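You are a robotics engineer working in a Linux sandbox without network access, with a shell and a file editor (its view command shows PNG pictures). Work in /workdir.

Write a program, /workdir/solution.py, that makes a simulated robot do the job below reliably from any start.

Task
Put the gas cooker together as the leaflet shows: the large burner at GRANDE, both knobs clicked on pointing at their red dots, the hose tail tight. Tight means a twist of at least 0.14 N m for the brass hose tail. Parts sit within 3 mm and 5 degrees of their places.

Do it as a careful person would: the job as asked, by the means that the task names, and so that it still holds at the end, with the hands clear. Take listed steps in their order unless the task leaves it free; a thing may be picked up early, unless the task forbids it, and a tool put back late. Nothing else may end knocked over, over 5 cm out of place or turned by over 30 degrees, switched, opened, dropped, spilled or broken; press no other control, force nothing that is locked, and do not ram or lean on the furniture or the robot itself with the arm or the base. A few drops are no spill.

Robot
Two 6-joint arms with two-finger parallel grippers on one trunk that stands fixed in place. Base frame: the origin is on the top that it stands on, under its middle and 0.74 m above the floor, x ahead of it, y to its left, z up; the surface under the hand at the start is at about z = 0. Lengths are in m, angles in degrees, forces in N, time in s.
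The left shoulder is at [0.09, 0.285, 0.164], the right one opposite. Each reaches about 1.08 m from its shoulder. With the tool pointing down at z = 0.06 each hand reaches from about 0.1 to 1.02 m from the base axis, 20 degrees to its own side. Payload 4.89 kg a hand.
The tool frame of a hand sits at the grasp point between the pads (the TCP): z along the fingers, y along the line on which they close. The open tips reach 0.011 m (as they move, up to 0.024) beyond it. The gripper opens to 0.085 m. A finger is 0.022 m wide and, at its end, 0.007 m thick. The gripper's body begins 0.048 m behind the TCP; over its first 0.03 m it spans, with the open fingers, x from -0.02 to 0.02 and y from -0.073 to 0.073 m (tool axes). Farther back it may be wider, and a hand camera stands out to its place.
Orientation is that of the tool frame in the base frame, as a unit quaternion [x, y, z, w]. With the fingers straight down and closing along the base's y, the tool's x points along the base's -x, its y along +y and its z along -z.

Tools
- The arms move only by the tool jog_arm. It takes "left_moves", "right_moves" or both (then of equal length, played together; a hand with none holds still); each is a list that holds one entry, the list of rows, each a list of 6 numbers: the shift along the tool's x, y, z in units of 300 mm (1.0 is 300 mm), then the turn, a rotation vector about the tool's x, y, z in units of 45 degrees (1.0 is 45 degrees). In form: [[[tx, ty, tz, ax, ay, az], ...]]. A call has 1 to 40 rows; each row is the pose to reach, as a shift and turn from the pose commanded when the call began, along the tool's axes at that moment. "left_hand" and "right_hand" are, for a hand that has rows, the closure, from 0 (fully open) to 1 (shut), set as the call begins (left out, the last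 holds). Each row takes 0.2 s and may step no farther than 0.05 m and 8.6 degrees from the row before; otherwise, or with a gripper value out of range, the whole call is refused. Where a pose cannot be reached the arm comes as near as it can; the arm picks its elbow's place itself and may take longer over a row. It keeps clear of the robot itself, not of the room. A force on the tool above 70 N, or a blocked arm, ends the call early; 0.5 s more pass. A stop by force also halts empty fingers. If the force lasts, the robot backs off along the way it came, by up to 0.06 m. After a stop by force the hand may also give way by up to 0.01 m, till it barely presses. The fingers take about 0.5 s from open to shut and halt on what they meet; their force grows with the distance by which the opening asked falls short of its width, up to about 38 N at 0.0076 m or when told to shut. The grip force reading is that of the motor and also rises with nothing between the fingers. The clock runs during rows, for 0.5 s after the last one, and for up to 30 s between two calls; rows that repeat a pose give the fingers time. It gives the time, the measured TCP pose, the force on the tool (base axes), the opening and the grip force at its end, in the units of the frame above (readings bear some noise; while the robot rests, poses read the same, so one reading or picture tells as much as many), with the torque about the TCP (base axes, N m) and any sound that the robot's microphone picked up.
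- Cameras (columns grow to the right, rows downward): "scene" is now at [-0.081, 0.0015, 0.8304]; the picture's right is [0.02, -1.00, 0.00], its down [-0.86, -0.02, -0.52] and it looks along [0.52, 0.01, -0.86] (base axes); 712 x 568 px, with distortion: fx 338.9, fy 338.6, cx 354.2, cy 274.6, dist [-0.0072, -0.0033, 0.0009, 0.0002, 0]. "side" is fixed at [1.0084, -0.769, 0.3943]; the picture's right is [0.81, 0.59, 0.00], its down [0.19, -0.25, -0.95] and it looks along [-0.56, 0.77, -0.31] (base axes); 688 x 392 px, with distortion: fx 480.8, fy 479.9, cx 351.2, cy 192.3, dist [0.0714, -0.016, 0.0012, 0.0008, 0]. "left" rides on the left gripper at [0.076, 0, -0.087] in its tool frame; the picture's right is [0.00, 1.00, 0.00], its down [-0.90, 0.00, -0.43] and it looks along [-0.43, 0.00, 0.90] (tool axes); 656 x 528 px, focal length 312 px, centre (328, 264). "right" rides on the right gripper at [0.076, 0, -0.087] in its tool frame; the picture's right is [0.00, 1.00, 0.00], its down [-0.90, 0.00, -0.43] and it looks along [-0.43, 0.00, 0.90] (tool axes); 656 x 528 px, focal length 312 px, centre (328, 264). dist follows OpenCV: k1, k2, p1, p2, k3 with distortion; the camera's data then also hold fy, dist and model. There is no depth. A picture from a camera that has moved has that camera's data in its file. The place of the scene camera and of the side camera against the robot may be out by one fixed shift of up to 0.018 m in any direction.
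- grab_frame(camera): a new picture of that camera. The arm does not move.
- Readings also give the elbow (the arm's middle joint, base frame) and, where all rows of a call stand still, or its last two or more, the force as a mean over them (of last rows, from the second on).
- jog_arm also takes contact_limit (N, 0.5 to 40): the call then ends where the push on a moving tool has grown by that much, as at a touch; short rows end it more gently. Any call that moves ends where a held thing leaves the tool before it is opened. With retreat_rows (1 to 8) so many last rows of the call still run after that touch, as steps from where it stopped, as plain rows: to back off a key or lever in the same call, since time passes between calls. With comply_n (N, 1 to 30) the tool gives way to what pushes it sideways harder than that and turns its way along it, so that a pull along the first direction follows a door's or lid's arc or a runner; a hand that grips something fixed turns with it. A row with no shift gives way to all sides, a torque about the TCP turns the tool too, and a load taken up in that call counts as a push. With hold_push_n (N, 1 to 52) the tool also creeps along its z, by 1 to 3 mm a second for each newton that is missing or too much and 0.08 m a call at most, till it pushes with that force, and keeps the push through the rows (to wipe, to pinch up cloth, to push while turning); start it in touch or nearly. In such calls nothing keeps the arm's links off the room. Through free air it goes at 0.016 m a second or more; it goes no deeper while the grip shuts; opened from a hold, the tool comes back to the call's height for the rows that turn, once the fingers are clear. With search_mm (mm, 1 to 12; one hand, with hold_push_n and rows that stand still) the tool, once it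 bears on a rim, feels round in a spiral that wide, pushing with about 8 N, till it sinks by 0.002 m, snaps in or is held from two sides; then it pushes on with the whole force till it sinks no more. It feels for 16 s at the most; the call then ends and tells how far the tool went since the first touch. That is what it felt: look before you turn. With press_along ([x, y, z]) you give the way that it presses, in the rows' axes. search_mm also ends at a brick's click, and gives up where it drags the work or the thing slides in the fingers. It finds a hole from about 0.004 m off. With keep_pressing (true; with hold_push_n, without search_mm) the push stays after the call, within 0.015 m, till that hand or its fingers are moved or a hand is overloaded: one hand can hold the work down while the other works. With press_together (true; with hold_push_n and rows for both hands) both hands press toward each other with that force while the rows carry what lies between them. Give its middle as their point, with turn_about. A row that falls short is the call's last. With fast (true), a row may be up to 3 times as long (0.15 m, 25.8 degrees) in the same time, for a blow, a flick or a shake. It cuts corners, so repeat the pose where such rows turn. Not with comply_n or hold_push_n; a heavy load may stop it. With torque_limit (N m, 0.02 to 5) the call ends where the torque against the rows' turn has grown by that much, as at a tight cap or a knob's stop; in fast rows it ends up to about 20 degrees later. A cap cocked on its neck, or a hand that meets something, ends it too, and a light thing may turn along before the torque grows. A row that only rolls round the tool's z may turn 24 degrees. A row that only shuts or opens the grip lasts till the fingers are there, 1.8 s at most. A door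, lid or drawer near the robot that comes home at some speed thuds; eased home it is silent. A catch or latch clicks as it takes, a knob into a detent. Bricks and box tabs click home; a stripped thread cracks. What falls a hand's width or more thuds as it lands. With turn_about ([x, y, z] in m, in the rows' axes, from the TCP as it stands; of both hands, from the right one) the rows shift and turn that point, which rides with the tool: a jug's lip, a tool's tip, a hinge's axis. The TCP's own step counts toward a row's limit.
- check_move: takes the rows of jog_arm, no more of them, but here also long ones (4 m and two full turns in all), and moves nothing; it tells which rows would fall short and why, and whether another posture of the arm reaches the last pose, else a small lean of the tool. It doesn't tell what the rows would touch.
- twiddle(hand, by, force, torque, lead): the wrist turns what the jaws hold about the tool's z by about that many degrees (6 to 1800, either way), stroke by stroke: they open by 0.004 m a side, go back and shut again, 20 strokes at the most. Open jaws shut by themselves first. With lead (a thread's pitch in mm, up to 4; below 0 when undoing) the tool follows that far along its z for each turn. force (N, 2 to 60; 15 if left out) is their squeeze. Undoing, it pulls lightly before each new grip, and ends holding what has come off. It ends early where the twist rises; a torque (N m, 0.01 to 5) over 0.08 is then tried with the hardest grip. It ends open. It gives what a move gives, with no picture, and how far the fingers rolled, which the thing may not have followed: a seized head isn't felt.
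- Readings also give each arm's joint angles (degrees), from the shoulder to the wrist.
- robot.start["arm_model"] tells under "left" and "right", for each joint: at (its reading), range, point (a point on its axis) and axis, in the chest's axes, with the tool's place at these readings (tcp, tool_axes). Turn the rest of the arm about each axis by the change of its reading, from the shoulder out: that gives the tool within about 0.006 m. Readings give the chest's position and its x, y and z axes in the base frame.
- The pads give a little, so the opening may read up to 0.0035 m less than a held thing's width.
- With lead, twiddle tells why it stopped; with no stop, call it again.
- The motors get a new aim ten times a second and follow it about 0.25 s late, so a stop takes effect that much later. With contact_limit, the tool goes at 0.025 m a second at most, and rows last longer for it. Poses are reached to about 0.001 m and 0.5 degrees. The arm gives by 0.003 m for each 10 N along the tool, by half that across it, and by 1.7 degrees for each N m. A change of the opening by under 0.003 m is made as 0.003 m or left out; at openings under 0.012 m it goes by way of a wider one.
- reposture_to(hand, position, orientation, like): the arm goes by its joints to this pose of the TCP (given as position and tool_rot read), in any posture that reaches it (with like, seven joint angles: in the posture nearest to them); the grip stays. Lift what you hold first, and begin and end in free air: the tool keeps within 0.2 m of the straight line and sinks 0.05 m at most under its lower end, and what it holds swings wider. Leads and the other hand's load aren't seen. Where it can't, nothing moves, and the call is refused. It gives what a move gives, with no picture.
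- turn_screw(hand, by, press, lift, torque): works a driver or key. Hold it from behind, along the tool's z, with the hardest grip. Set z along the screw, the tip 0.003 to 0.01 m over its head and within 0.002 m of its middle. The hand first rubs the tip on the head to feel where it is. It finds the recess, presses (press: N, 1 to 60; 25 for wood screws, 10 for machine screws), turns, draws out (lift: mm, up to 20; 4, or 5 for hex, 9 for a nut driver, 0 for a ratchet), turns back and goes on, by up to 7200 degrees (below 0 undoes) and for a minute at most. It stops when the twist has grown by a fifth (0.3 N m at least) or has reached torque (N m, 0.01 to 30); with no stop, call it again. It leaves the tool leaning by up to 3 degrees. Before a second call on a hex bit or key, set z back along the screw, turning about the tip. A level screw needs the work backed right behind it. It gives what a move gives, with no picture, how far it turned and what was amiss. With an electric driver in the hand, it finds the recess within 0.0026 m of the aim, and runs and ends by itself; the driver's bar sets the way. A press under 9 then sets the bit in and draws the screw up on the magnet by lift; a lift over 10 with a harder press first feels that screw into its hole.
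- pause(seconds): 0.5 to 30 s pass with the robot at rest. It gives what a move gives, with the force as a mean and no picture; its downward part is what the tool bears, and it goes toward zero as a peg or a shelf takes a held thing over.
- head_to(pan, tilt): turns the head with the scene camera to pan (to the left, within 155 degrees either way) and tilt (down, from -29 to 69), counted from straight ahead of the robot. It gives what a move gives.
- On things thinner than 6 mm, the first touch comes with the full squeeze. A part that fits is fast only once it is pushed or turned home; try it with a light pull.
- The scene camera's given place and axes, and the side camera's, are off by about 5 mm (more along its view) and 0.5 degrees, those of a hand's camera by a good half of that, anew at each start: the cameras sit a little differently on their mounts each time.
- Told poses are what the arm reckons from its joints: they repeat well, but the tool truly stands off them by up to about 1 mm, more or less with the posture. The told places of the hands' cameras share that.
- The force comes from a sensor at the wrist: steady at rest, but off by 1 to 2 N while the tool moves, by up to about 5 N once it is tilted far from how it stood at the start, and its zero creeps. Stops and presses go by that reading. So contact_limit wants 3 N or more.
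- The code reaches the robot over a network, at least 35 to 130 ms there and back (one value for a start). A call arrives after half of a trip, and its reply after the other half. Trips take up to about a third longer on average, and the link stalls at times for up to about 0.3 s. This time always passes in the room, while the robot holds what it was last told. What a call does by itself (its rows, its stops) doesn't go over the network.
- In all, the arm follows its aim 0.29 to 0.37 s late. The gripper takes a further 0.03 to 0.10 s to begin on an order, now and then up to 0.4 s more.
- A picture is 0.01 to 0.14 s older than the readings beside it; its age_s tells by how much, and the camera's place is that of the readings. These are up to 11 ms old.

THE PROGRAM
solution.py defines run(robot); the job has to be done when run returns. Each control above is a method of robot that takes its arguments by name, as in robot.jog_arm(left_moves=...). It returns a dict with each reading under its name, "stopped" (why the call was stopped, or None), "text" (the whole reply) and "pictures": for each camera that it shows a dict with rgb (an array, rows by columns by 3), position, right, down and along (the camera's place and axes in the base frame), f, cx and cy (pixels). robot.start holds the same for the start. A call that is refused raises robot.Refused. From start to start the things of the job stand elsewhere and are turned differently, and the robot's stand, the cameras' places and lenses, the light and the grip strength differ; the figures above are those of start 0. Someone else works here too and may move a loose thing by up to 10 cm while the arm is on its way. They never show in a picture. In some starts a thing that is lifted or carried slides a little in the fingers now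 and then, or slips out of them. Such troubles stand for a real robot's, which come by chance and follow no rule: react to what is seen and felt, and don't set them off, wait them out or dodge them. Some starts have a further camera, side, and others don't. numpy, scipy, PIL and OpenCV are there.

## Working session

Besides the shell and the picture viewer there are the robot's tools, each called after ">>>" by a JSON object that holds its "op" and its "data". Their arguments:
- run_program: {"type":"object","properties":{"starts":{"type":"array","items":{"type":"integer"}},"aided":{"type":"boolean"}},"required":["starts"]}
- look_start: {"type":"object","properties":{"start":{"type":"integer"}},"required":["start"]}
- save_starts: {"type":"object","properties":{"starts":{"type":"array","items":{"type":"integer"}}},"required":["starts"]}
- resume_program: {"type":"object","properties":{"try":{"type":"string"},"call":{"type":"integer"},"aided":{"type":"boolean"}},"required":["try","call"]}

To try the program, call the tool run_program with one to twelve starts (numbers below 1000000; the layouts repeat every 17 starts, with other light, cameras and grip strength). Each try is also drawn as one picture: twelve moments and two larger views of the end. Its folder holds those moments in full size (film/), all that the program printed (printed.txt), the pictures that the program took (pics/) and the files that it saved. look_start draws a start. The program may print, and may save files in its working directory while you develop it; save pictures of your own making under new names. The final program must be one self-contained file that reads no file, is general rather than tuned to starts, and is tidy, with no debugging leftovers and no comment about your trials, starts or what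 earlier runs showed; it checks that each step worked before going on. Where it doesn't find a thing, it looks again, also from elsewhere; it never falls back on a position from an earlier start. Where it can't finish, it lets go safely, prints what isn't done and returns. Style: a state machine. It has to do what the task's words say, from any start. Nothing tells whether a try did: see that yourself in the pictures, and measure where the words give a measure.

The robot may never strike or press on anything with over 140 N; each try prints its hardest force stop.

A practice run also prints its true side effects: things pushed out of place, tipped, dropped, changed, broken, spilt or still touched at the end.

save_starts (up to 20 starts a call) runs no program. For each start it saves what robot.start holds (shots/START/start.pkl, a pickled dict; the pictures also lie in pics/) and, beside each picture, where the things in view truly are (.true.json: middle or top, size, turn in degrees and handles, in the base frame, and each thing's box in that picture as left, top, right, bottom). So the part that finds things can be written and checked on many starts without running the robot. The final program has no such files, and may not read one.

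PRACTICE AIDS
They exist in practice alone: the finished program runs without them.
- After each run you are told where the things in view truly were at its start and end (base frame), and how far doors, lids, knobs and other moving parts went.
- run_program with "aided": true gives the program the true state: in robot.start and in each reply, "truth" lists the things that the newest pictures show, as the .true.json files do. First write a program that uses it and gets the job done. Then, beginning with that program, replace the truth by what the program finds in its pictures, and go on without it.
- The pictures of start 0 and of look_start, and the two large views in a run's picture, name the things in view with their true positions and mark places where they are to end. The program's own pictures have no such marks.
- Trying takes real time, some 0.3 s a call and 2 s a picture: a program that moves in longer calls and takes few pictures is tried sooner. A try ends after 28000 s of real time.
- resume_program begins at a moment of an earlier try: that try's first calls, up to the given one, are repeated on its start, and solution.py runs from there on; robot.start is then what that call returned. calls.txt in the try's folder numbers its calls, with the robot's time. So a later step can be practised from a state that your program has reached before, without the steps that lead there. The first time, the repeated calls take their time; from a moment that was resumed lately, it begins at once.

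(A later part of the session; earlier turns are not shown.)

```bash
cd /workdir; ls; ls runs | tail -15; ls -la runs/027_start112; wc -l src/*.py; head -c 6000 runs/027_start112/log.txt
```

```text
__pycache__
ba0.py
bak
build.sh
cal0R.npy
dev.py
devwrap.py
e31.py
e32.py
ed.py
explib.py
fake.py
fakeall.sh
hook_drop.py
hook_leaf.py
hook_room.py
hook_self.py
hook_t2.py
hook_tail.py
hook_tumble.py
kin0.py
mount0.pkl
mount1.pkl
parts2.pkl
pics
runs
rz.py
shots
slips.py
solution.py
src
start0
summ.py
t1.py
t10.py
t11.py
t12.py
t13.py
t14.py
t15.py
t16.py
t17.py
t18.py
t19.py
t2.py
t20.py
t21.py
t22.py
t23.py
t24.py
t25.py
t26.py
t27.py
t28.py
t29.py
t3.py
t30.py
t31.py
t32.py
t33.py
t34.py
t35.py
t36.py
t37.py
t38.py
t39.py
t4.py
t40.py
t41.py
t42.py
t43.py
t5.py
t6.py
t7.py
t8.py
t9.py
tools.py
tumbled.pkl
tumbled_ref.pkl
tune.py
view
vis0.py
025_start110
025_start111
026_start104
026_start105
026_start4008
027_start105
027_start110
027_start112
027_start113
027_start114
027_start115
027_start116
027_start117
027_start118
027_start119
total 5156
drwxr-xr-x   4 agent agent    4096 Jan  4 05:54 .
drwxr-xr-x 100 agent agent    4096 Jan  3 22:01 ..
-rw-r--r--   1 agent agent  319151 Jan  1  1970 calls.txt
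drwxr-xr-x   2 agent agent    4096 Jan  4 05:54 film
-rw-r--r--   1 agent agent 1431953 Jan  1  1970 film.png
-rw-r--r--   1 agent agent 2916801 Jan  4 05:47 log.txt
drwxr-xr-x   2 agent agent  483328 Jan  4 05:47 pics
-rw-r--r--   1 agent agent       0 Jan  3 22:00 printed.txt
-rw-r--r--   1 agent agent  100261 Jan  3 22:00 solution.py
  190 src/1_geometry.py
  133 src/2_shapes.py
  274 src/3_vision.py
  191 src/4_arms.py
  104 src/5_parts.py
  264 src/6_scene.py
  294 src/7_motion.py
  474 src/8_task.py
 1924 total
SURVEY  cpu 0
   #1 t3 jog l n9 {'left_hand': 0.0} [329.6 250.7 599.5] F [0.0, 0.3, -0.4] Tz -0.01 w 85.1 pan 7.2 j7 7.2 
   #2 t5 jog r n7 {'right_hand': 0.0} [508.  -30.8 416.4] F [-0.4, -0.6, -0.6] Tz -0.01 w 85.1 pan 26.0 j7 25.7 
   #3 look 0
     fit cooker 0.66 v1 (510.5,-76.1,0.0) y94.0 t0.0 moved [ 4.   1.2  0.  -0.   0.   0.3]
   #4 t7 jog r n5 {'right_hand': 0.0} [432.6   0.2 392.1] F [-1.7, -1.1, -1.0] Tz -0.1 w 85.1 pan 27.5 j7 22.5 
   #5 look 1
     fit  0.98 v1 (289.0,-83.4,4.3) y3.0 t0.2 moved [ 2.9 -1.6  4.3  0.   0.2 -0. ]
   #6 t11 jog r n12 {'right_hand': 0.0} [ 506.2 -114.8  175.8] F [0.2, 0.2, 0.4] Tz 0.01 w 85.1 pan 19.2 j7 -50.8 
   #7 look 2
   #8 t13 jog r n8 {'right_hand': 0.0} [ 585.3 -109.6  154.4] F [0.4, 0.0, -0.1] Tz 0.0 w 85.1 pan 17.6 j7 -2.4 
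   #9 look 3
   #10 t17 jog r n13 {'right_hand': 0.0} [ 553.1 -168.2  248.5] F [-0.3, -0.1, -0.6] Tz 0.0 w 85.1 pan 3.1 j7 66.5 
   #11 look 4
   #12 t19 jog r n6 {'right_hand': 0.0} [ 492.4 -169.2  153.8] F [0.8, 0.1, 0.4] Tz -0.05 w 85.1 pan 21.3 j7 91.0 
   #13 look 5
   #14 t22 jog r n11 {'right_hand': 0.0} [ 469.6 -153.   175.8] F [0.9, 0.0, -0.2] Tz 0.02 w 85.1 pan 14.9 j7 155.5 
   #15 look 6
     fit  0.98 v1 (291.5,-83.2,-1.4) y2.8 t0.0 moved [-0.5 -1.1 -1.4  0.  -0.  -0.2]
   #16 t28 jog r n19 {'right_hand': 0.0} [ 329.5 -249.6  600.4] F [-0.1, 0.2, -0.3] Tz 0.0 w 85.1 pan 7.5 j7 7.4 
   #17 t30 jog l n10 {'left_hand': 0.0} [508.   29.3 416.1] F [0.1, 0.3, -0.2] Tz 0.02 w 85.1 pan 26.0 j7 25.6 
   #18 look 7
     fit cooker 0.64 v1 (512.0,-77.0,0.0) y94.2 t0.0 moved [ 3.  -0.2  0.  -0.   0.   0.5]
   #19 t33 jog l n5 {'left_hand': 0.0} [432.5   0.3 392.9] F [0.0, -0.4, -1.0] Tz -0.01 w 85.1 pan 27.4 j7 22.6 
   #20 look 8
     fit  0.98 v1 (290.0,-83.9,4.6) y3.3 t0.1 moved [ 4.2  3.9  4.6 -0.1  0.1  0.3]
   #21 t36 jog l n12 {'left_hand': 0.0} [498.4 -40.  176.5] F [-0.2, 0.4, -0.2] Tz 0.01 w 85.1 pan 33.8 j7 -36.1 
   #22 look 9
   #23 t39 jog l n8 {'left_hand': 0.0} [580.  -36.6 153.8] F [-0.5, -0.2, -0.4] Tz 0.0 w 85.1 pan 31.0 j7 10.9 
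   #24 look 10
   #25 t42 jog l n11 {'left_hand': 0.0} [583.4  -5.  247.7] F [-1.1, -0.5, -1.4] Tz 0.0 w 85.1 pan 19.8 j7 62.7 
   #26 look 11
   #27 t44 jog l n7 {'left_hand': 0.0} [484.7  11.6 154.6] F [0.0, 0.0, 0.4] Tz 0.02 w 85.1 pan 36.2 j7 106.7 
   #28 look 12
   #29 t50 jog l n21 {'left_hand': 0.0} [464.7 -18.8 166.6] F [0.0, 0.3, -0.5] Tz -0.01 w 85.1 pan 38.1 j7 -49.3 
   #30 t53 jog l n13 {'left_hand': 0.0} [450.5 -37.5 175.9] F [-0.8, 0.4, -0.6] Tz -0.01 w 85.1 pan 39.5 j7 -140.9 
   #31 look 13
     fit  0.98 v1 (292.2,-83.6,-0.5) y3.0 t0.0 moved [ 0.1 -1.6 -0.5  0.  -0.  -0. ]
   #32 t58 jog l n17 {'left_hand': 0.0} [530.1 289.6 301.1] F [-0.3, 0.1, 0.0] Tz 0.01 w 85.1 pan 4.3 j7 -55.5 
   #33 look 14
     fit  0.81 v1 (485.0,247.9,-3.9) y0.1 t0.1 moved [-1.  -4.1 -3.9  0.1 -0.   0.1]
   #34 t69 jog l n7 {'left_hand': 0.0} [657.4 178.3 139.2] F [-0.1, 0.9, -0.3] Tz 0.03 w 85.1 pan 13.1 j7 -46.2 
   #35 look 15
   #36 t77 jog l n9 {'left_hand': 0.0} [338.1 120.8 112.5] F [0.1, 0.2, -0.1] Tz 0.03 w 85.1 pan 31.4 j7 -28.4 
   #37 look 16
   #38 t84 jog l n14 {'left_hand': 0.0} [330.3 250.3 599.8] F [-0.1, 0.5, -0.5] Tz 0.0 w 85.1 pan 7.3 j7 7.7 
   #39 t87 jog r n11 {'right_hand': 0.0} [ 550.1 -310.6  299.8] F [-0.4, -0.2, 0.1] Tz -0.01 w 85.1 pan -0.4 j7 -29.8 
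   #40 look 17
     fit  0.73 v1 (485.8,-409.3,-5.0) y-0.1 t0.1 moved [-0.2 -1.3 -5.  -0.1 -0.1 -0.1]
    (0.0,0.0,0.0) y0.0 t0.0
    (515.0,-76.3,0.0) y94.0 t0.0
    (292.2,-83.6,0.0) y3.0 t0.0
    (485.8,-409.3,0.0) y-0.1 t0.0
    (485.0,247.9,0.0) y0.1 t0.0
   the large burner's drip dish (557.8,-449.8,2.7) y-0.0 t0.6
   the small burner's drip dish (557.6,290.2,3.1) y0.0 t1.1
   the small burner head (525.8,174.4,3.3) y-0.0 t0.7
   the large burner head (527.0,-336.0,2.4) y-0.0 t1.4
   the large flame ring (443.3,-334.0,2.2) y-0.0 t2.6
   the small flame ring (471.2,154.9,2.5) y-0.0 t2.7
   the small burner cap (305.1,168.7,1.1) y0.0 t0.1
   the large burner cap (363.3,-334.5,3.1) y0.0 t0.4
   the large burner's pan support (405.7,-453.7,2.7) y89.8 t0.5
   the small burner's pan support (405.1,293.9,2.9) y0.1 t0.2
   the large burner's knob (605.5,-329.6,3.4) y72.6 t1.0
   the small burner's knob (605.6,170.1,3.4) y111.9 t1.0
   the hose tail (627.2,228.0,3.2) y-0.0 t0.3
  mount [0.15, 1.15, 4.96, -0.3, 0.01, 0.11] [228.6 210.8 185.8]
  mount [-1.55, 2.28, 4.26, -0.15, 0.19, 0.28] [232.6 224.  203.6]
NEXT  cpu 30
   #41 t98 jog r n11 {'right_hand': 0.0} [ 330.  -249.6  600.3] F [0.1, -0.1, -0.5] Tz 0.0 w 85.1 pan 7.6 j7 7.3 
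FIND the small burner cap cpu 31
   #42 t102 jog l n15 {'left_hand': 0.0} [354.5 138.9  81.9] F [0.3, 0.5, -0.2] Tz 0.03 w 85.1 pan 25.0 j7 -5.1 
   #43 look 18
      sight 1.0 (305.4,168.9,0.1) y0.0 t0.1
     fit  0.01 v1 (472.6,156.0,3.9) y0.0 t4.8 moved [ 1.3  1.   1.5 -2.3 -0.5 -0. ]
     fit  0.78 v1 (405.4,294.9,3.3) y-0.0 t0.5 moved [ 0.3  1.1  0.4  0.4 -0.6 -0.1]
NEXT the small burner cap cpu 31
   #44 t105 jog l n10 {'left_hand': 0.0} [558.3 340.8 299.9] F [-0.4, 0.2, -0.7] Tz 0.02 w 85.1 pan -6.0 j7 -5.8 
   #45 look 19
     fit  0.83 v1 (471.5,154.8,2.4) y0.0 t3.4 moved [-1.5 -2.2 -0.6 -3.   1.5  0. ]
     fit  0.04 v1 (636.0,231.8,3.3) y0.0 t0.5 moved [ 4.  -3.2  0.3  0.2  0.5  0. ]
     fit  0.03 v1 (630.4,221.5,3.0) y-0.0 t1.6 moved [ 1.4  1.5 -0.   1.4  0.8 -0. ]
     fit  0.10 v1 (465.5,148.5,2.9) y0.0 t0.2 moved [ 1.5  3.5 -0.1  0.2  0.   0. ]
FIND the small burner cap cpu 33
   #46 t109 jog l n10 {'left_hand': 0.0} [354.5 140.7  80.5] F [0.5, 0.7, -0.5] Tz 0.05 w 85.1 pan 24.8 j7 -5.2 
   #47 look 20
      sight 1.0 (305.4,168.9,-0.2) y0.0 t0.2
     fit  0.00 v1 (472.7,155.9,4.0) y0.0 t4.9 moved [ 1.1  1.   1.7 -1.8 -1.  -0. ]
     fit  0.75 v1 (405.3,294.9,3.7) y-0.0 t0.6 moved [ 0.2  1.   0.8  0.5 -0.7 -0.1]
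NEXT the small burner cap cpu 33
   #48 t112 jog l n10 {'left_hand': 0.0} [557.1 340.3 301. ] F [-0.2, -0.2, -0.9] Tz -0.01 w 85.1 pan -5.8 j7 -5.8 
```

```bash
cd /workdir; cat src/8_task.py
```

```text
# ---------------------------------------------------------------- the job

MAX_ATTEMPTS, MAX_SLIDES = 7, 8
LOOSE_LIMITS = (2.8, 3.0, 4.8, 4.8)  # of each misfit, beyond which a fitted part is set in anew
TAIL_PITCH = 1.25
TAIL_TORQUES = (0.25, 0.25, 0.25, 0.21, 0.18)  # N m; the lower ones are for a grip that slips
SEARCH_POINTS = ((500, 340), (310, 340), (480, 60), (480, 560), (230, 480), (640, 250))
SEEK_POINTS = [np.array([x, y, 0.0]) for x in (310, 530) for y in (-480, -240, 0, 240, 480)]


class State(enum.Enum):
    SURVEY = enum.auto()
    NEXT = enum.auto()
    SLIDE = enum.auto()
    SEEK = enum.auto()
    FIND = enum.auto()
    APPROACH = enum.auto()
    TAKE = enum.auto()
    TURN = enum.auto()
    CARRY = enum.auto()
    SET = enum.auto()
    CLICK = enum.auto()
    SCREW = enum.auto()
    RELEASE = enum.auto()
    CHECK = enum.auto()
    INSPECT = enum.auto()
    RECOVER = enum.auto()
    LEAVE = enum.auto()
    END = enum.auto()


class Assembly:
    """The state machine. Each state is the method of its name, which gives the next state."""

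    def __init__(self, robot):
        self.link, self.scene = Link(robot), Scene()
        self.pilot = Pilot(self.link, self.scene)
        self.part = self.grip = self.origin = None
        self.inspected = self.given_up = False
        self.leaflet_home = None  # its y at the start
        self.slide_by, self.slides, self.troubles = 0.0, 0, 0

    @property
    def hand(self):
        return self.pilot.hand

    def run(self):
        state = State.SURVEY
        while state is not State.END:
            try:
                state = getattr(self, state.name.lower())()
            except Trouble as trouble:
                print(f"{state.name.lower()}{', ' + self.part.name if self.part else ''}: {trouble}")
                self.troubles += 1
                if isinstance(trouble, Dropped):
                    self.lose_load()
                state = State.RECOVER

    # -- finding out where things are

    def survey(self):
        for hand in self.pilot.hands.values():
            self.pilot.use(hand)
            self.look_for_cooker()
            view = self.look_for_leaflet()
            self.calibrate()
            self.scene.find_leaflet(view)
        self.search()
        self.scene.sort_pairs()
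        self.leaflet_home = self.scene.leaflet.pose[1, 3]
        return State.NEXT

    def look_for_cooker(self):
        for x, y in ((450, 30), (520, 60), (410, 90)):
            if self.scene.find_cooker(self.pilot.look_at(np.array([x, y * self.hand.side, PLATE_TOP]), 450, yaws=[0])):
                return
        raise Trouble("the cooker is not to be seen")

    def look_for_leaflet(self):
        """Finds the leaflet from high above. Gives the picture that shows it."""
        for x, y, slant in ((240, 0, -26), (240, 40, 0), (260, -40, -13)):
            view = self.pilot.look_at(np.array([x, y * self.hand.side, 130.0]), 420, slant, yaws=[0])
            if self.scene.find_leaflet(view):
                return view
        raise Trouble("the leaflet is not to be seen")

    def calibrate(self):
        """Learns how the hand's camera sits on its mount, from close pictures of the cooker."""
        cooker, side = self.scene.cooker, self.hand.side
        near = side * np.sign(cooker.pose[1, 0] or 1)
        aims = [((70 * near, 20), 200, 12, -90), ((45 * near, -50), 170, 24, 0), ((0, 0), 300, -12, 45),
                ((70 * near, 30), 170, 24, 90), ((40 * near, 0), 210, 0, 160)]
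        views = [self.pilot.look_at(carried(cooker.pose, np.array([*aim, PLATE_TOP])), distance, slant,
                                    [side * (yaw + more) for more in (0, -20, 20)])
                 for aim, distance, slant, yaw in aims]
        fitted = Thing(COOKER, cooker.pose)
        refine(fitted, views, (5, 5, 0.01, 0.01, 0.01, 1), self.scene.fitted(), (14, 10, 6, 4, 2.5, 1.5, 1.5),
               mount_slack=(3, 3, 3, 0.4, 0.4, 0.4))
        if match(fitted, views) < 0.4:
            self.hand.camera.mount = np.eye(4)
            raise Trouble("the pictures of the cooker don't agree")
        self.scene.move_cooker(fitted.pose)

    def search(self):
        """Looks over the table, a stretch at a time, till no part is missing."""
        for x, y in SEARCH_POINTS:
            for hand in (self.hand, self.pilot.other(self.hand)):
                if self.scene.missing():
                    self.pilot.use(hand)
                    with contextlib.suppress(NoWay):
                        self.look_over(np.array([x, y * hand.side, 0.0]))

    def look_over(self, point):
        """Looks for missing parts round a point, and from nearer at whatever may be one."""
        scene, side = self.scene, self.hand.side
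        view = self.pilot.look_at(point, 400, yaws=[0, 30, -30, 60, -60])
        if scene.trays[side].pose is None:
            scene.find_tray(side, view)
        for doubt in scene.find_missing(view, point, 300, 0.6)[:5]:
            if scene.taker_of(doubt):
                self.look_closer(doubt)

    def look_closer(self, doubt):
        """Settles whether a sighting is a missing part. One that the arm can't get near to yet is taken for true."""
        scene = self.scene
        try:
            scene.find_missing(self.pilot.look_at(doubt.middle, 180 + doubt.shape.size), doubt.middle, 50, 0.45)
        except NoWay:
            scene.taker_of(doubt).pose = doubt.pose
        if scene.taker_of(doubt):
            scene.mistaken.append((doubt.shape, doubt.middle))

    def seek(self):
        """Looks for a part that may have tumbled, first where it was last, then farther off."""
        part = self.part
        clue = np.array([480.0, 0, 0]) if part.clue is None else part.clue
        part.tumbled = True
        self.scene.mistaken.clear()
        for point in [clue, *sorted(SEEK_POINTS, key=lambda point: norm(point - clue))]:
            with contextlib.suppress(NoWay):
                if self.look_round(np.array([*point[:2], 30]), 320, 170):
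                    self.look_round(part.middle, 180 + part.shape.size, 20)
            if part.pose is not None:
                return State.NEXT
        part.attempts += MAX_ATTEMPTS // 2
        raise Trouble("it is not to be seen")

    def look_round(self, point, distance, radius):
        """Looks at a point from three sides. Tells whether the part lies within a radius of it."""
        if point[1] * self.hand.side < -200:
            self.pilot.use(self.pilot.other(self.hand))
        views = [self.pilot.look_at(point, distance, slant, range(yaw - 40, yaw + 41, 20))
                 for yaw, slant in ((0, 0), (80, 25), (-80, 25))]
        return self.scene.find_tumbled(self.part, views, point, radius)

    # -- one part after the other

    def next(self):
        """Chooses what comes next: the leaflet's next part, or whatever has to make room for it."""
        scene = self.scene
        waiting = [part for part in scene.parts if not (part.fitted or self.given_up)]
        self.part = (scene.missing() + waiting)[0] if waiting else None
        if waiting and not self.part.tumbled:
            self.search()
        if waiting and scene.missing():
            self.part = scene.missing()[0]
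            return State.SEEK
        if not (waiting or self.inspected or self.given_up):
            return State.INSPECT
        errands = [Errand(self.pilot, part) for part in waiting]
        self.slide_by = self.choose_slide(errands) if self.slides < MAX_SLIDES else 0
        obstacles = [thing for thing in scene.in_the_way(self.slide_by) if thing in waiting]
        if abs(self.slide_by) > 8 and not obstacles:
            return State.SLIDE
        if not waiting:
            return State.LEAVE
        self.part = (obstacles or waiting)[0]
        _, hand, passes_on = errands[waiting.index(self.part)].best_way(scene.leaflet)
        self.part.stage = scene.free_stage(self.part) if obstacles or passes_on else None
        self.pilot.use(hand)
        return State.FIND

    def choose_slide(self, errands):
        """How far to slide the leaflet along y: out of the arms' way, and in the end back to where it stood."""
        scene = self.scene
        if not errands:
            back = self.leaflet_home - scene.leaflet.pose[1, 3]
            return back if abs(back) > 22 else 0
        if errands[0].best_way(scene.leaflet)[0] < 5:
            return 0

        def cost(slide):
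            leaflet = Thing(LEAFLET, shift(y=slide) @ scene.leaflet.pose)
            obstacles = sum(6 if isinstance(thing, Part) else 1000 for thing in scene.in_the_way(slide))
            costs = [errand.best_way(leaflet)[0] for errand in errands]
            return costs[0] + sum(costs) + obstacles + abs(slide) / 40 + 4 * (slide != 0)

        return min(range(-200, 201, 10), key=cost)

    def slide(self):
        """Takes the leaflet by its upper edge and slides it along the table."""
        self.slides += 1
        leaflet = self.scene.leaflet
        hand, grip = self.pilot.choose_leaflet_grip(self.slide_by)
        self.pilot.use(hand)
        self.pilot.travel(grip @ shift(z=-APPROACH_HEIGHT), LEAFLET_OPENING)
        hand.settle(grip @ shift(z=-APPROACH_HEIGHT))
        try:
            if hand.feel(grip, 5):
                print("the fingers met the leaflet")
            else:
                hand.grip(0)
                start = hand.tool
                hand.straight(shift(y=self.slide_by) @ start, stride=5, contact_limit=15)
                leaflet.pose = hand.tool @ inv(start) @ leaflet.pose
        finally:
            hand.grip(LEAFLET_OPENING)
            hand.straight(hand.tool @ shift(z=-APPROACH_HEIGHT), stride=15)
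        self.look_for_leaflet()
        return State.NEXT

    def find(self):
        """Takes a close look at the part from above."""
        part = self.part
        view = self.pilot.look_at(part.middle, 150 + part.shape.size)
        if not part.tumbled:
            part.views.clear()
        if not self.scene.sight(part, view):
            self.scene.mistaken.append((part.shape, part.middle))
            part.lose(part.middle)
            raise Trouble("it is not where it was seen")
        self.scene.review(view, part)
        return State.NEXT if self.scene.missing() else State.APPROACH

    def approach(self):
        """Goes to just above the part and looks once more, to see how it lies and that it has not been moved."""
        part = self.part
        self.grip = self.pilot.choose_grip(part, haste=0.005)
        for _ in range(4):
            if self.grip is None:
                break
            self.pilot.travel(above(part.pose @ self.grip.pose, APPROACH_HEIGHT), self.grip.opening)
            expected = part.middle
            if not self.scene.sight(part, self.hand.look()) or norm(part.middle - expected) > 8:
                raise Trouble("it has been moved")
            if not self.scene.measure(part):
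                raise Trouble("the pictures of it don't agree")
            self.grip = self.pilot.choose_grip(part, haste=0.1)
            if self.grip and norm(step_between(self.hand.tool, part.pose @ self.grip.pose)[3:]) < 10:
                return State.TAKE
        raise Trouble("there is no way to take it")

    def take(self):
        part, grip, hand = self.part, self.grip, self.hand
        goal = part.pose @ grip.pose
        part.failed_grips.append(goal)
        hand.settle(above(goal, APPROACH_HEIGHT - 5), grip.opening)
        if hand.feel(goal, 5):
            raise Trouble("the fingers met something")
        hand.grip(0)
        if not self.holding():
            hand.grip(grip.opening)
            raise Trouble("the fingers did not close on it")
        x, _, z = step_between(hand.tool, goal)[:3]
        self.pilot.load, self.pilot.hold, self.origin = part, shift(x, 0, z) @ inv(grip.pose), hand.tool
        self.lift()
        part.failed_grips.pop()
        part.views, part.tumbled = [], grip.turning
        return State.TURN if grip.turning else State.CARRY

    def holding(self):
        return max(self.grip.width - 3.5, 2) < self.hand.opening < self.grip.width + 2.5

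    def lift(self):
        """Lifts the part a little, or lets go of it if it is held fast."""
        if self.hand.straight(shift(z=20) @ self.hand.tool, stride=5, contact_limit=15):
            self.let_go()
            raise Trouble("it is held fast")

    def let_go(self):
        self.part.pose, self.pilot.load = self.hand.tool @ self.pilot.hold, None
        self.hand.grip(self.grip.width + 10)

    def turn(self):
        """Turns a part as far upright as the arm can, and lets it go on a free spot."""
        part, pilot, hand = self.part, self.pilot, self.hand
        part.attempts += 1
        _, goal = pilot.choose_release(part, pilot.hold, self.grip.width + 10, self.scene.free_spots(part))
        if goal is None:
            raise Trouble("there is no spot to lay it down")
        pilot.travel(shift(z=25) @ goal)
        hand.straight(goal, stride=4, contact_limit=4)
        self.let_go()
        part.lose(part.middle, tumbled=True)
        hand.straight(shift(z=20) @ hand.tool @ shift(z=-50), stride=8)
        return State.NEXT if part.attempts <= MAX_ATTEMPTS else State.RECOVER

    def carry(self):
        """Brings the part over its place, a little to one side so that the camera sees both."""
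        part, pilot = self.part, self.pilot
        _, goal = pilot.choose_setting(part, pilot.hold, self.grip.width + 9)
        if goal is None:
            raise Trouble("its place can't be reached")
        aside = 0 if part.shape in (DISH, SUPPORT) else -22
        pilot.travel(shift(aside * goal[0, 0], aside * goal[1, 0], part.entry + 26) @ goal)
        return State.SET

    def set(self):
        """Sees how the part lies in the fingers and where its place is, and lowers it till it bears."""
        part, pilot, hand, scene = self.part, self.pilot, self.hand, self.scene
        self.link.sounds.clear()
        if not self.holding():
            raise Dropped("it has left the fingers")
        view = hand.look()
        self.see_hold(view)
        if not scene.follow_cooker([view]):
            self.count_attempt("the cooker is not where it was seen")
            self.look_for_cooker()
            return State.CARRY
        if part.base and part.stage is None and not scene.sits(part.base, [view], LOOSE_LIMITS) and not self.confirm(part.base):
            print(f"{part.base.name} has come out of its place")
            part.base.fitted, part.stage = False, scene.free_stage(part)
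        if apart(view.tool, hand.tool) > 1:
            return State.CARRY
        seat = scene.seat_of(part)
        twist = yaw_of(inv(seat) @ part.pose)
        goal = seat @ turn(z=twist - (wrapped(twist, part.shape.period) if part.shape.period else 0)) @ inv(pilot.hold)
        hand.settle(shift(z=part.entry + 4) @ goal, stride=12)
        hand.straight(shift(z=-2.5) @ goal, stride=2.5, contact_limit=5)
        fastening = {KNOB: State.CLICK, TAIL: State.SCREW}.get(part.shape) if part.stage is None else None
        allowed = {State.CLICK: 4.0, State.SCREW: 7.2}.get(fastening, 2.5)
        if self.height_left() > allowed:
            hand.press(8, search_mm=3)
        if self.height_left() > allowed:
            hand.straight(shift(z=part.entry + 15) @ hand.tool, stride=8)
            self.count_attempt("it does not go into its place")
            return State.CARRY
        return fastening or State.RELEASE

    def count_attempt(self, what):
        """Notes that a step has to be made again; every third time the part is laid down for a fresh start."""
        self.part.attempts += 1
        if self.part.attempts % 3 == 0:
            raise Trouble(what)
        print(f"{self.part.name}: {what}")

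    def see_hold(self, view):
        """Measures the part's pose in the fingers, where it may have slid or swung."""
        part, pilot, tool = self.part, self.pilot, self.hand.tool
        pads = tool @ shift(z=tip_reach(self.hand.opening) - 4)
        expected = tool @ pilot.hold
        score, best = best_fit([Thing(part.shape, expected)], [view], (0.2, 0.1, 0.2, 0.1, 0.5, 0.1), (), (2.5, 1.5), pads)
        slips = [Thing(part.shape, pads @ shift(z=z) @ turn(y=swing) @ inv(pads) @ expected)
                 for z, swing in itertools.product((0, 3, 6, 9), (0, -7, 7, -14, 14))]
        slip_score, slipped = best_fit(slips, [view], (0.25, 0.2, 3, 0.5, 4, 0.5), (), (5, 3, 1.5), pads)
        if slip_score > 1.25 * score + 0.03:
            score, best = slip_score, slipped
        if score < 0.12:
            raise Trouble("it is not seen in the fingers")
        part.pose, pilot.hold = best.pose, inv(tool) @ best.pose

    def height_left(self):
        self.part.pose = self.hand.tool @ self.pilot.hold
        return self.scene.misfit(self.part)[1]

    def click(self):
        """Pushes a knob down its spindle, harder and harder, till it snaps home."""
        for force in (20, 32, 42, 52):
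            self.hand.press(force)
            if any("snap" in sound or "click" in sound for sound in self.link.sounds):
                return State.RELEASE
        raise Trouble("it did not click")

    def screw(self):
        """Screws the hose tail on till it is tight."""
        for torque in TAIL_TORQUES:
            reply = self.link.call("twiddle", hand=self.hand.name, by=1800, lead=TAIL_PITCH, torque=torque)
            if "rose to the torque asked for" in reply["text"]:
                return State.RELEASE
            if "nothing" in reply["text"]:
                raise Dropped("it has come off the thread")
        raise Trouble("it does not get tight")

    def release(self):
        self.let_go()
        self.hand.straight(shift(z=APPROACH_HEIGHT) @ self.hand.tool, stride=12)
        return State.CHECK

    def check(self):
        """Sees that the part sits in its place."""
        part, scene = self.part, self.scene
        self.hand.grip(FULL_OPENING)
        views = [self.hand.look()]
        if not ((scene.follow_cooker(views) and scene.sits(part, views)) or self.confirm(part)):
            raise Trouble("it does not sit in its place")
        part.fitted, part.stage, self.inspected = part.stage is None, None, False
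        return State.NEXT

    def confirm(self, part):
        """Finds the cooker anew and looks at a part's place from two sides. Tells whether it sits there."""
        self.look_for_cooker()
        seat, side = self.scene.seat_of(part), self.hand.side
        views = [self.pilot.look_at(seat[:3, 3], 170 + part.shape.size, 12, [side * (yaw + more) for more in (0, -25, 25)])
                 for yaw in (-40, 70)]
        self.scene.follow_cooker(views)
        return self.scene.sits(part, views, LOOSE_LIMITS)

    def inspect(self):
        """Looks over the finished cooker, for parts that have been shifted since they were set."""
        scene = self.scene
        views = [self.pilot.look_at(carried(scene.cooker.pose, np.array([x, y, PLATE_TOP])), 260, 6)
                 for x, y in ((95, 50), (0, -50), (-90, 20))]
        scene.follow_cooker(views)
        covered = [part.base for part in scene.parts]
        for part in scene.parts:
            if part not in covered and not (scene.sits(part, views, LOOSE_LIMITS) or self.confirm(part)):
                print(f"{part.name} has come out of its place")
                part.fitted, part.attempts = False, part.attempts + 2
        self.inspected = True
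        return State.NEXT

    # -- when something goes wrong, and at the end

    def lose_load(self):
        """Notes that the part has fallen, somewhere on the last stretch of its way."""
        if self.pilot.load:
            here = (self.hand.tool @ self.pilot.hold)[:3, 3]
            back = (self.origin @ self.pilot.hold)[:3, 3] - here
            self.part.lose(here + back * min(0.5, 70 / (norm(back) + 1)), tumbled=True)
        self.pilot.load = None

    def put_back(self):
        """Sets the held part down where it was taken from or, if there is no way back, right under the hand."""
        hand, goal = self.hand, self.origin
        if hand.opening < self.grip.width + 2.5:
            try:
                self.lift()
                self.pilot.travel(shift(z=30) @ goal)
            except NoWay:
                goal, self.part.tumbled = shift(z=-hand.tool[2, 3]) @ hand.tool, True
            with contextlib.suppress(NoWay):
                hand.straight(shift(z=-1) @ goal, stride=4, contact_limit=4)
        self.let_go()

    def recover(self):
        """Gets the hand empty and clear after a trouble, and gives up if there have been too many."""
        if self.part:
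            self.part.attempts += 1
            self.given_up |= self.part.attempts > MAX_ATTEMPTS or self.troubles > 30
        if self.troubles > (3 if self.leaflet_home is None else 40):
            return State.LEAVE
        if self.pilot.load:
            self.put_back()
        if self.hand.tool[2, 3] < 160:
            with contextlib.suppress(NoWay):
                self.hand.straight(above(self.hand.tool, APPROACH_HEIGHT), stride=10)
        return State.SURVEY if self.leaflet_home is None else State.NEXT

    def leave(self):
        """Lets go, takes the hands away and tells what is not done."""
        for action in (self.put_back if self.pilot.load else None, lambda: self.pilot.use(self.pilot.other(self.hand))):
            try:
                if action:
                    action()
            except Trouble as trouble:
                print(f"while leaving: {trouble}")
        undone = [part.name for part in self.scene.parts if not part.fitted]
        print("Not done: " + ", ".join(undone) if undone else "The cooker is put together.")
        return State.END


def run(robot):
    Assembly(robot).run()
```

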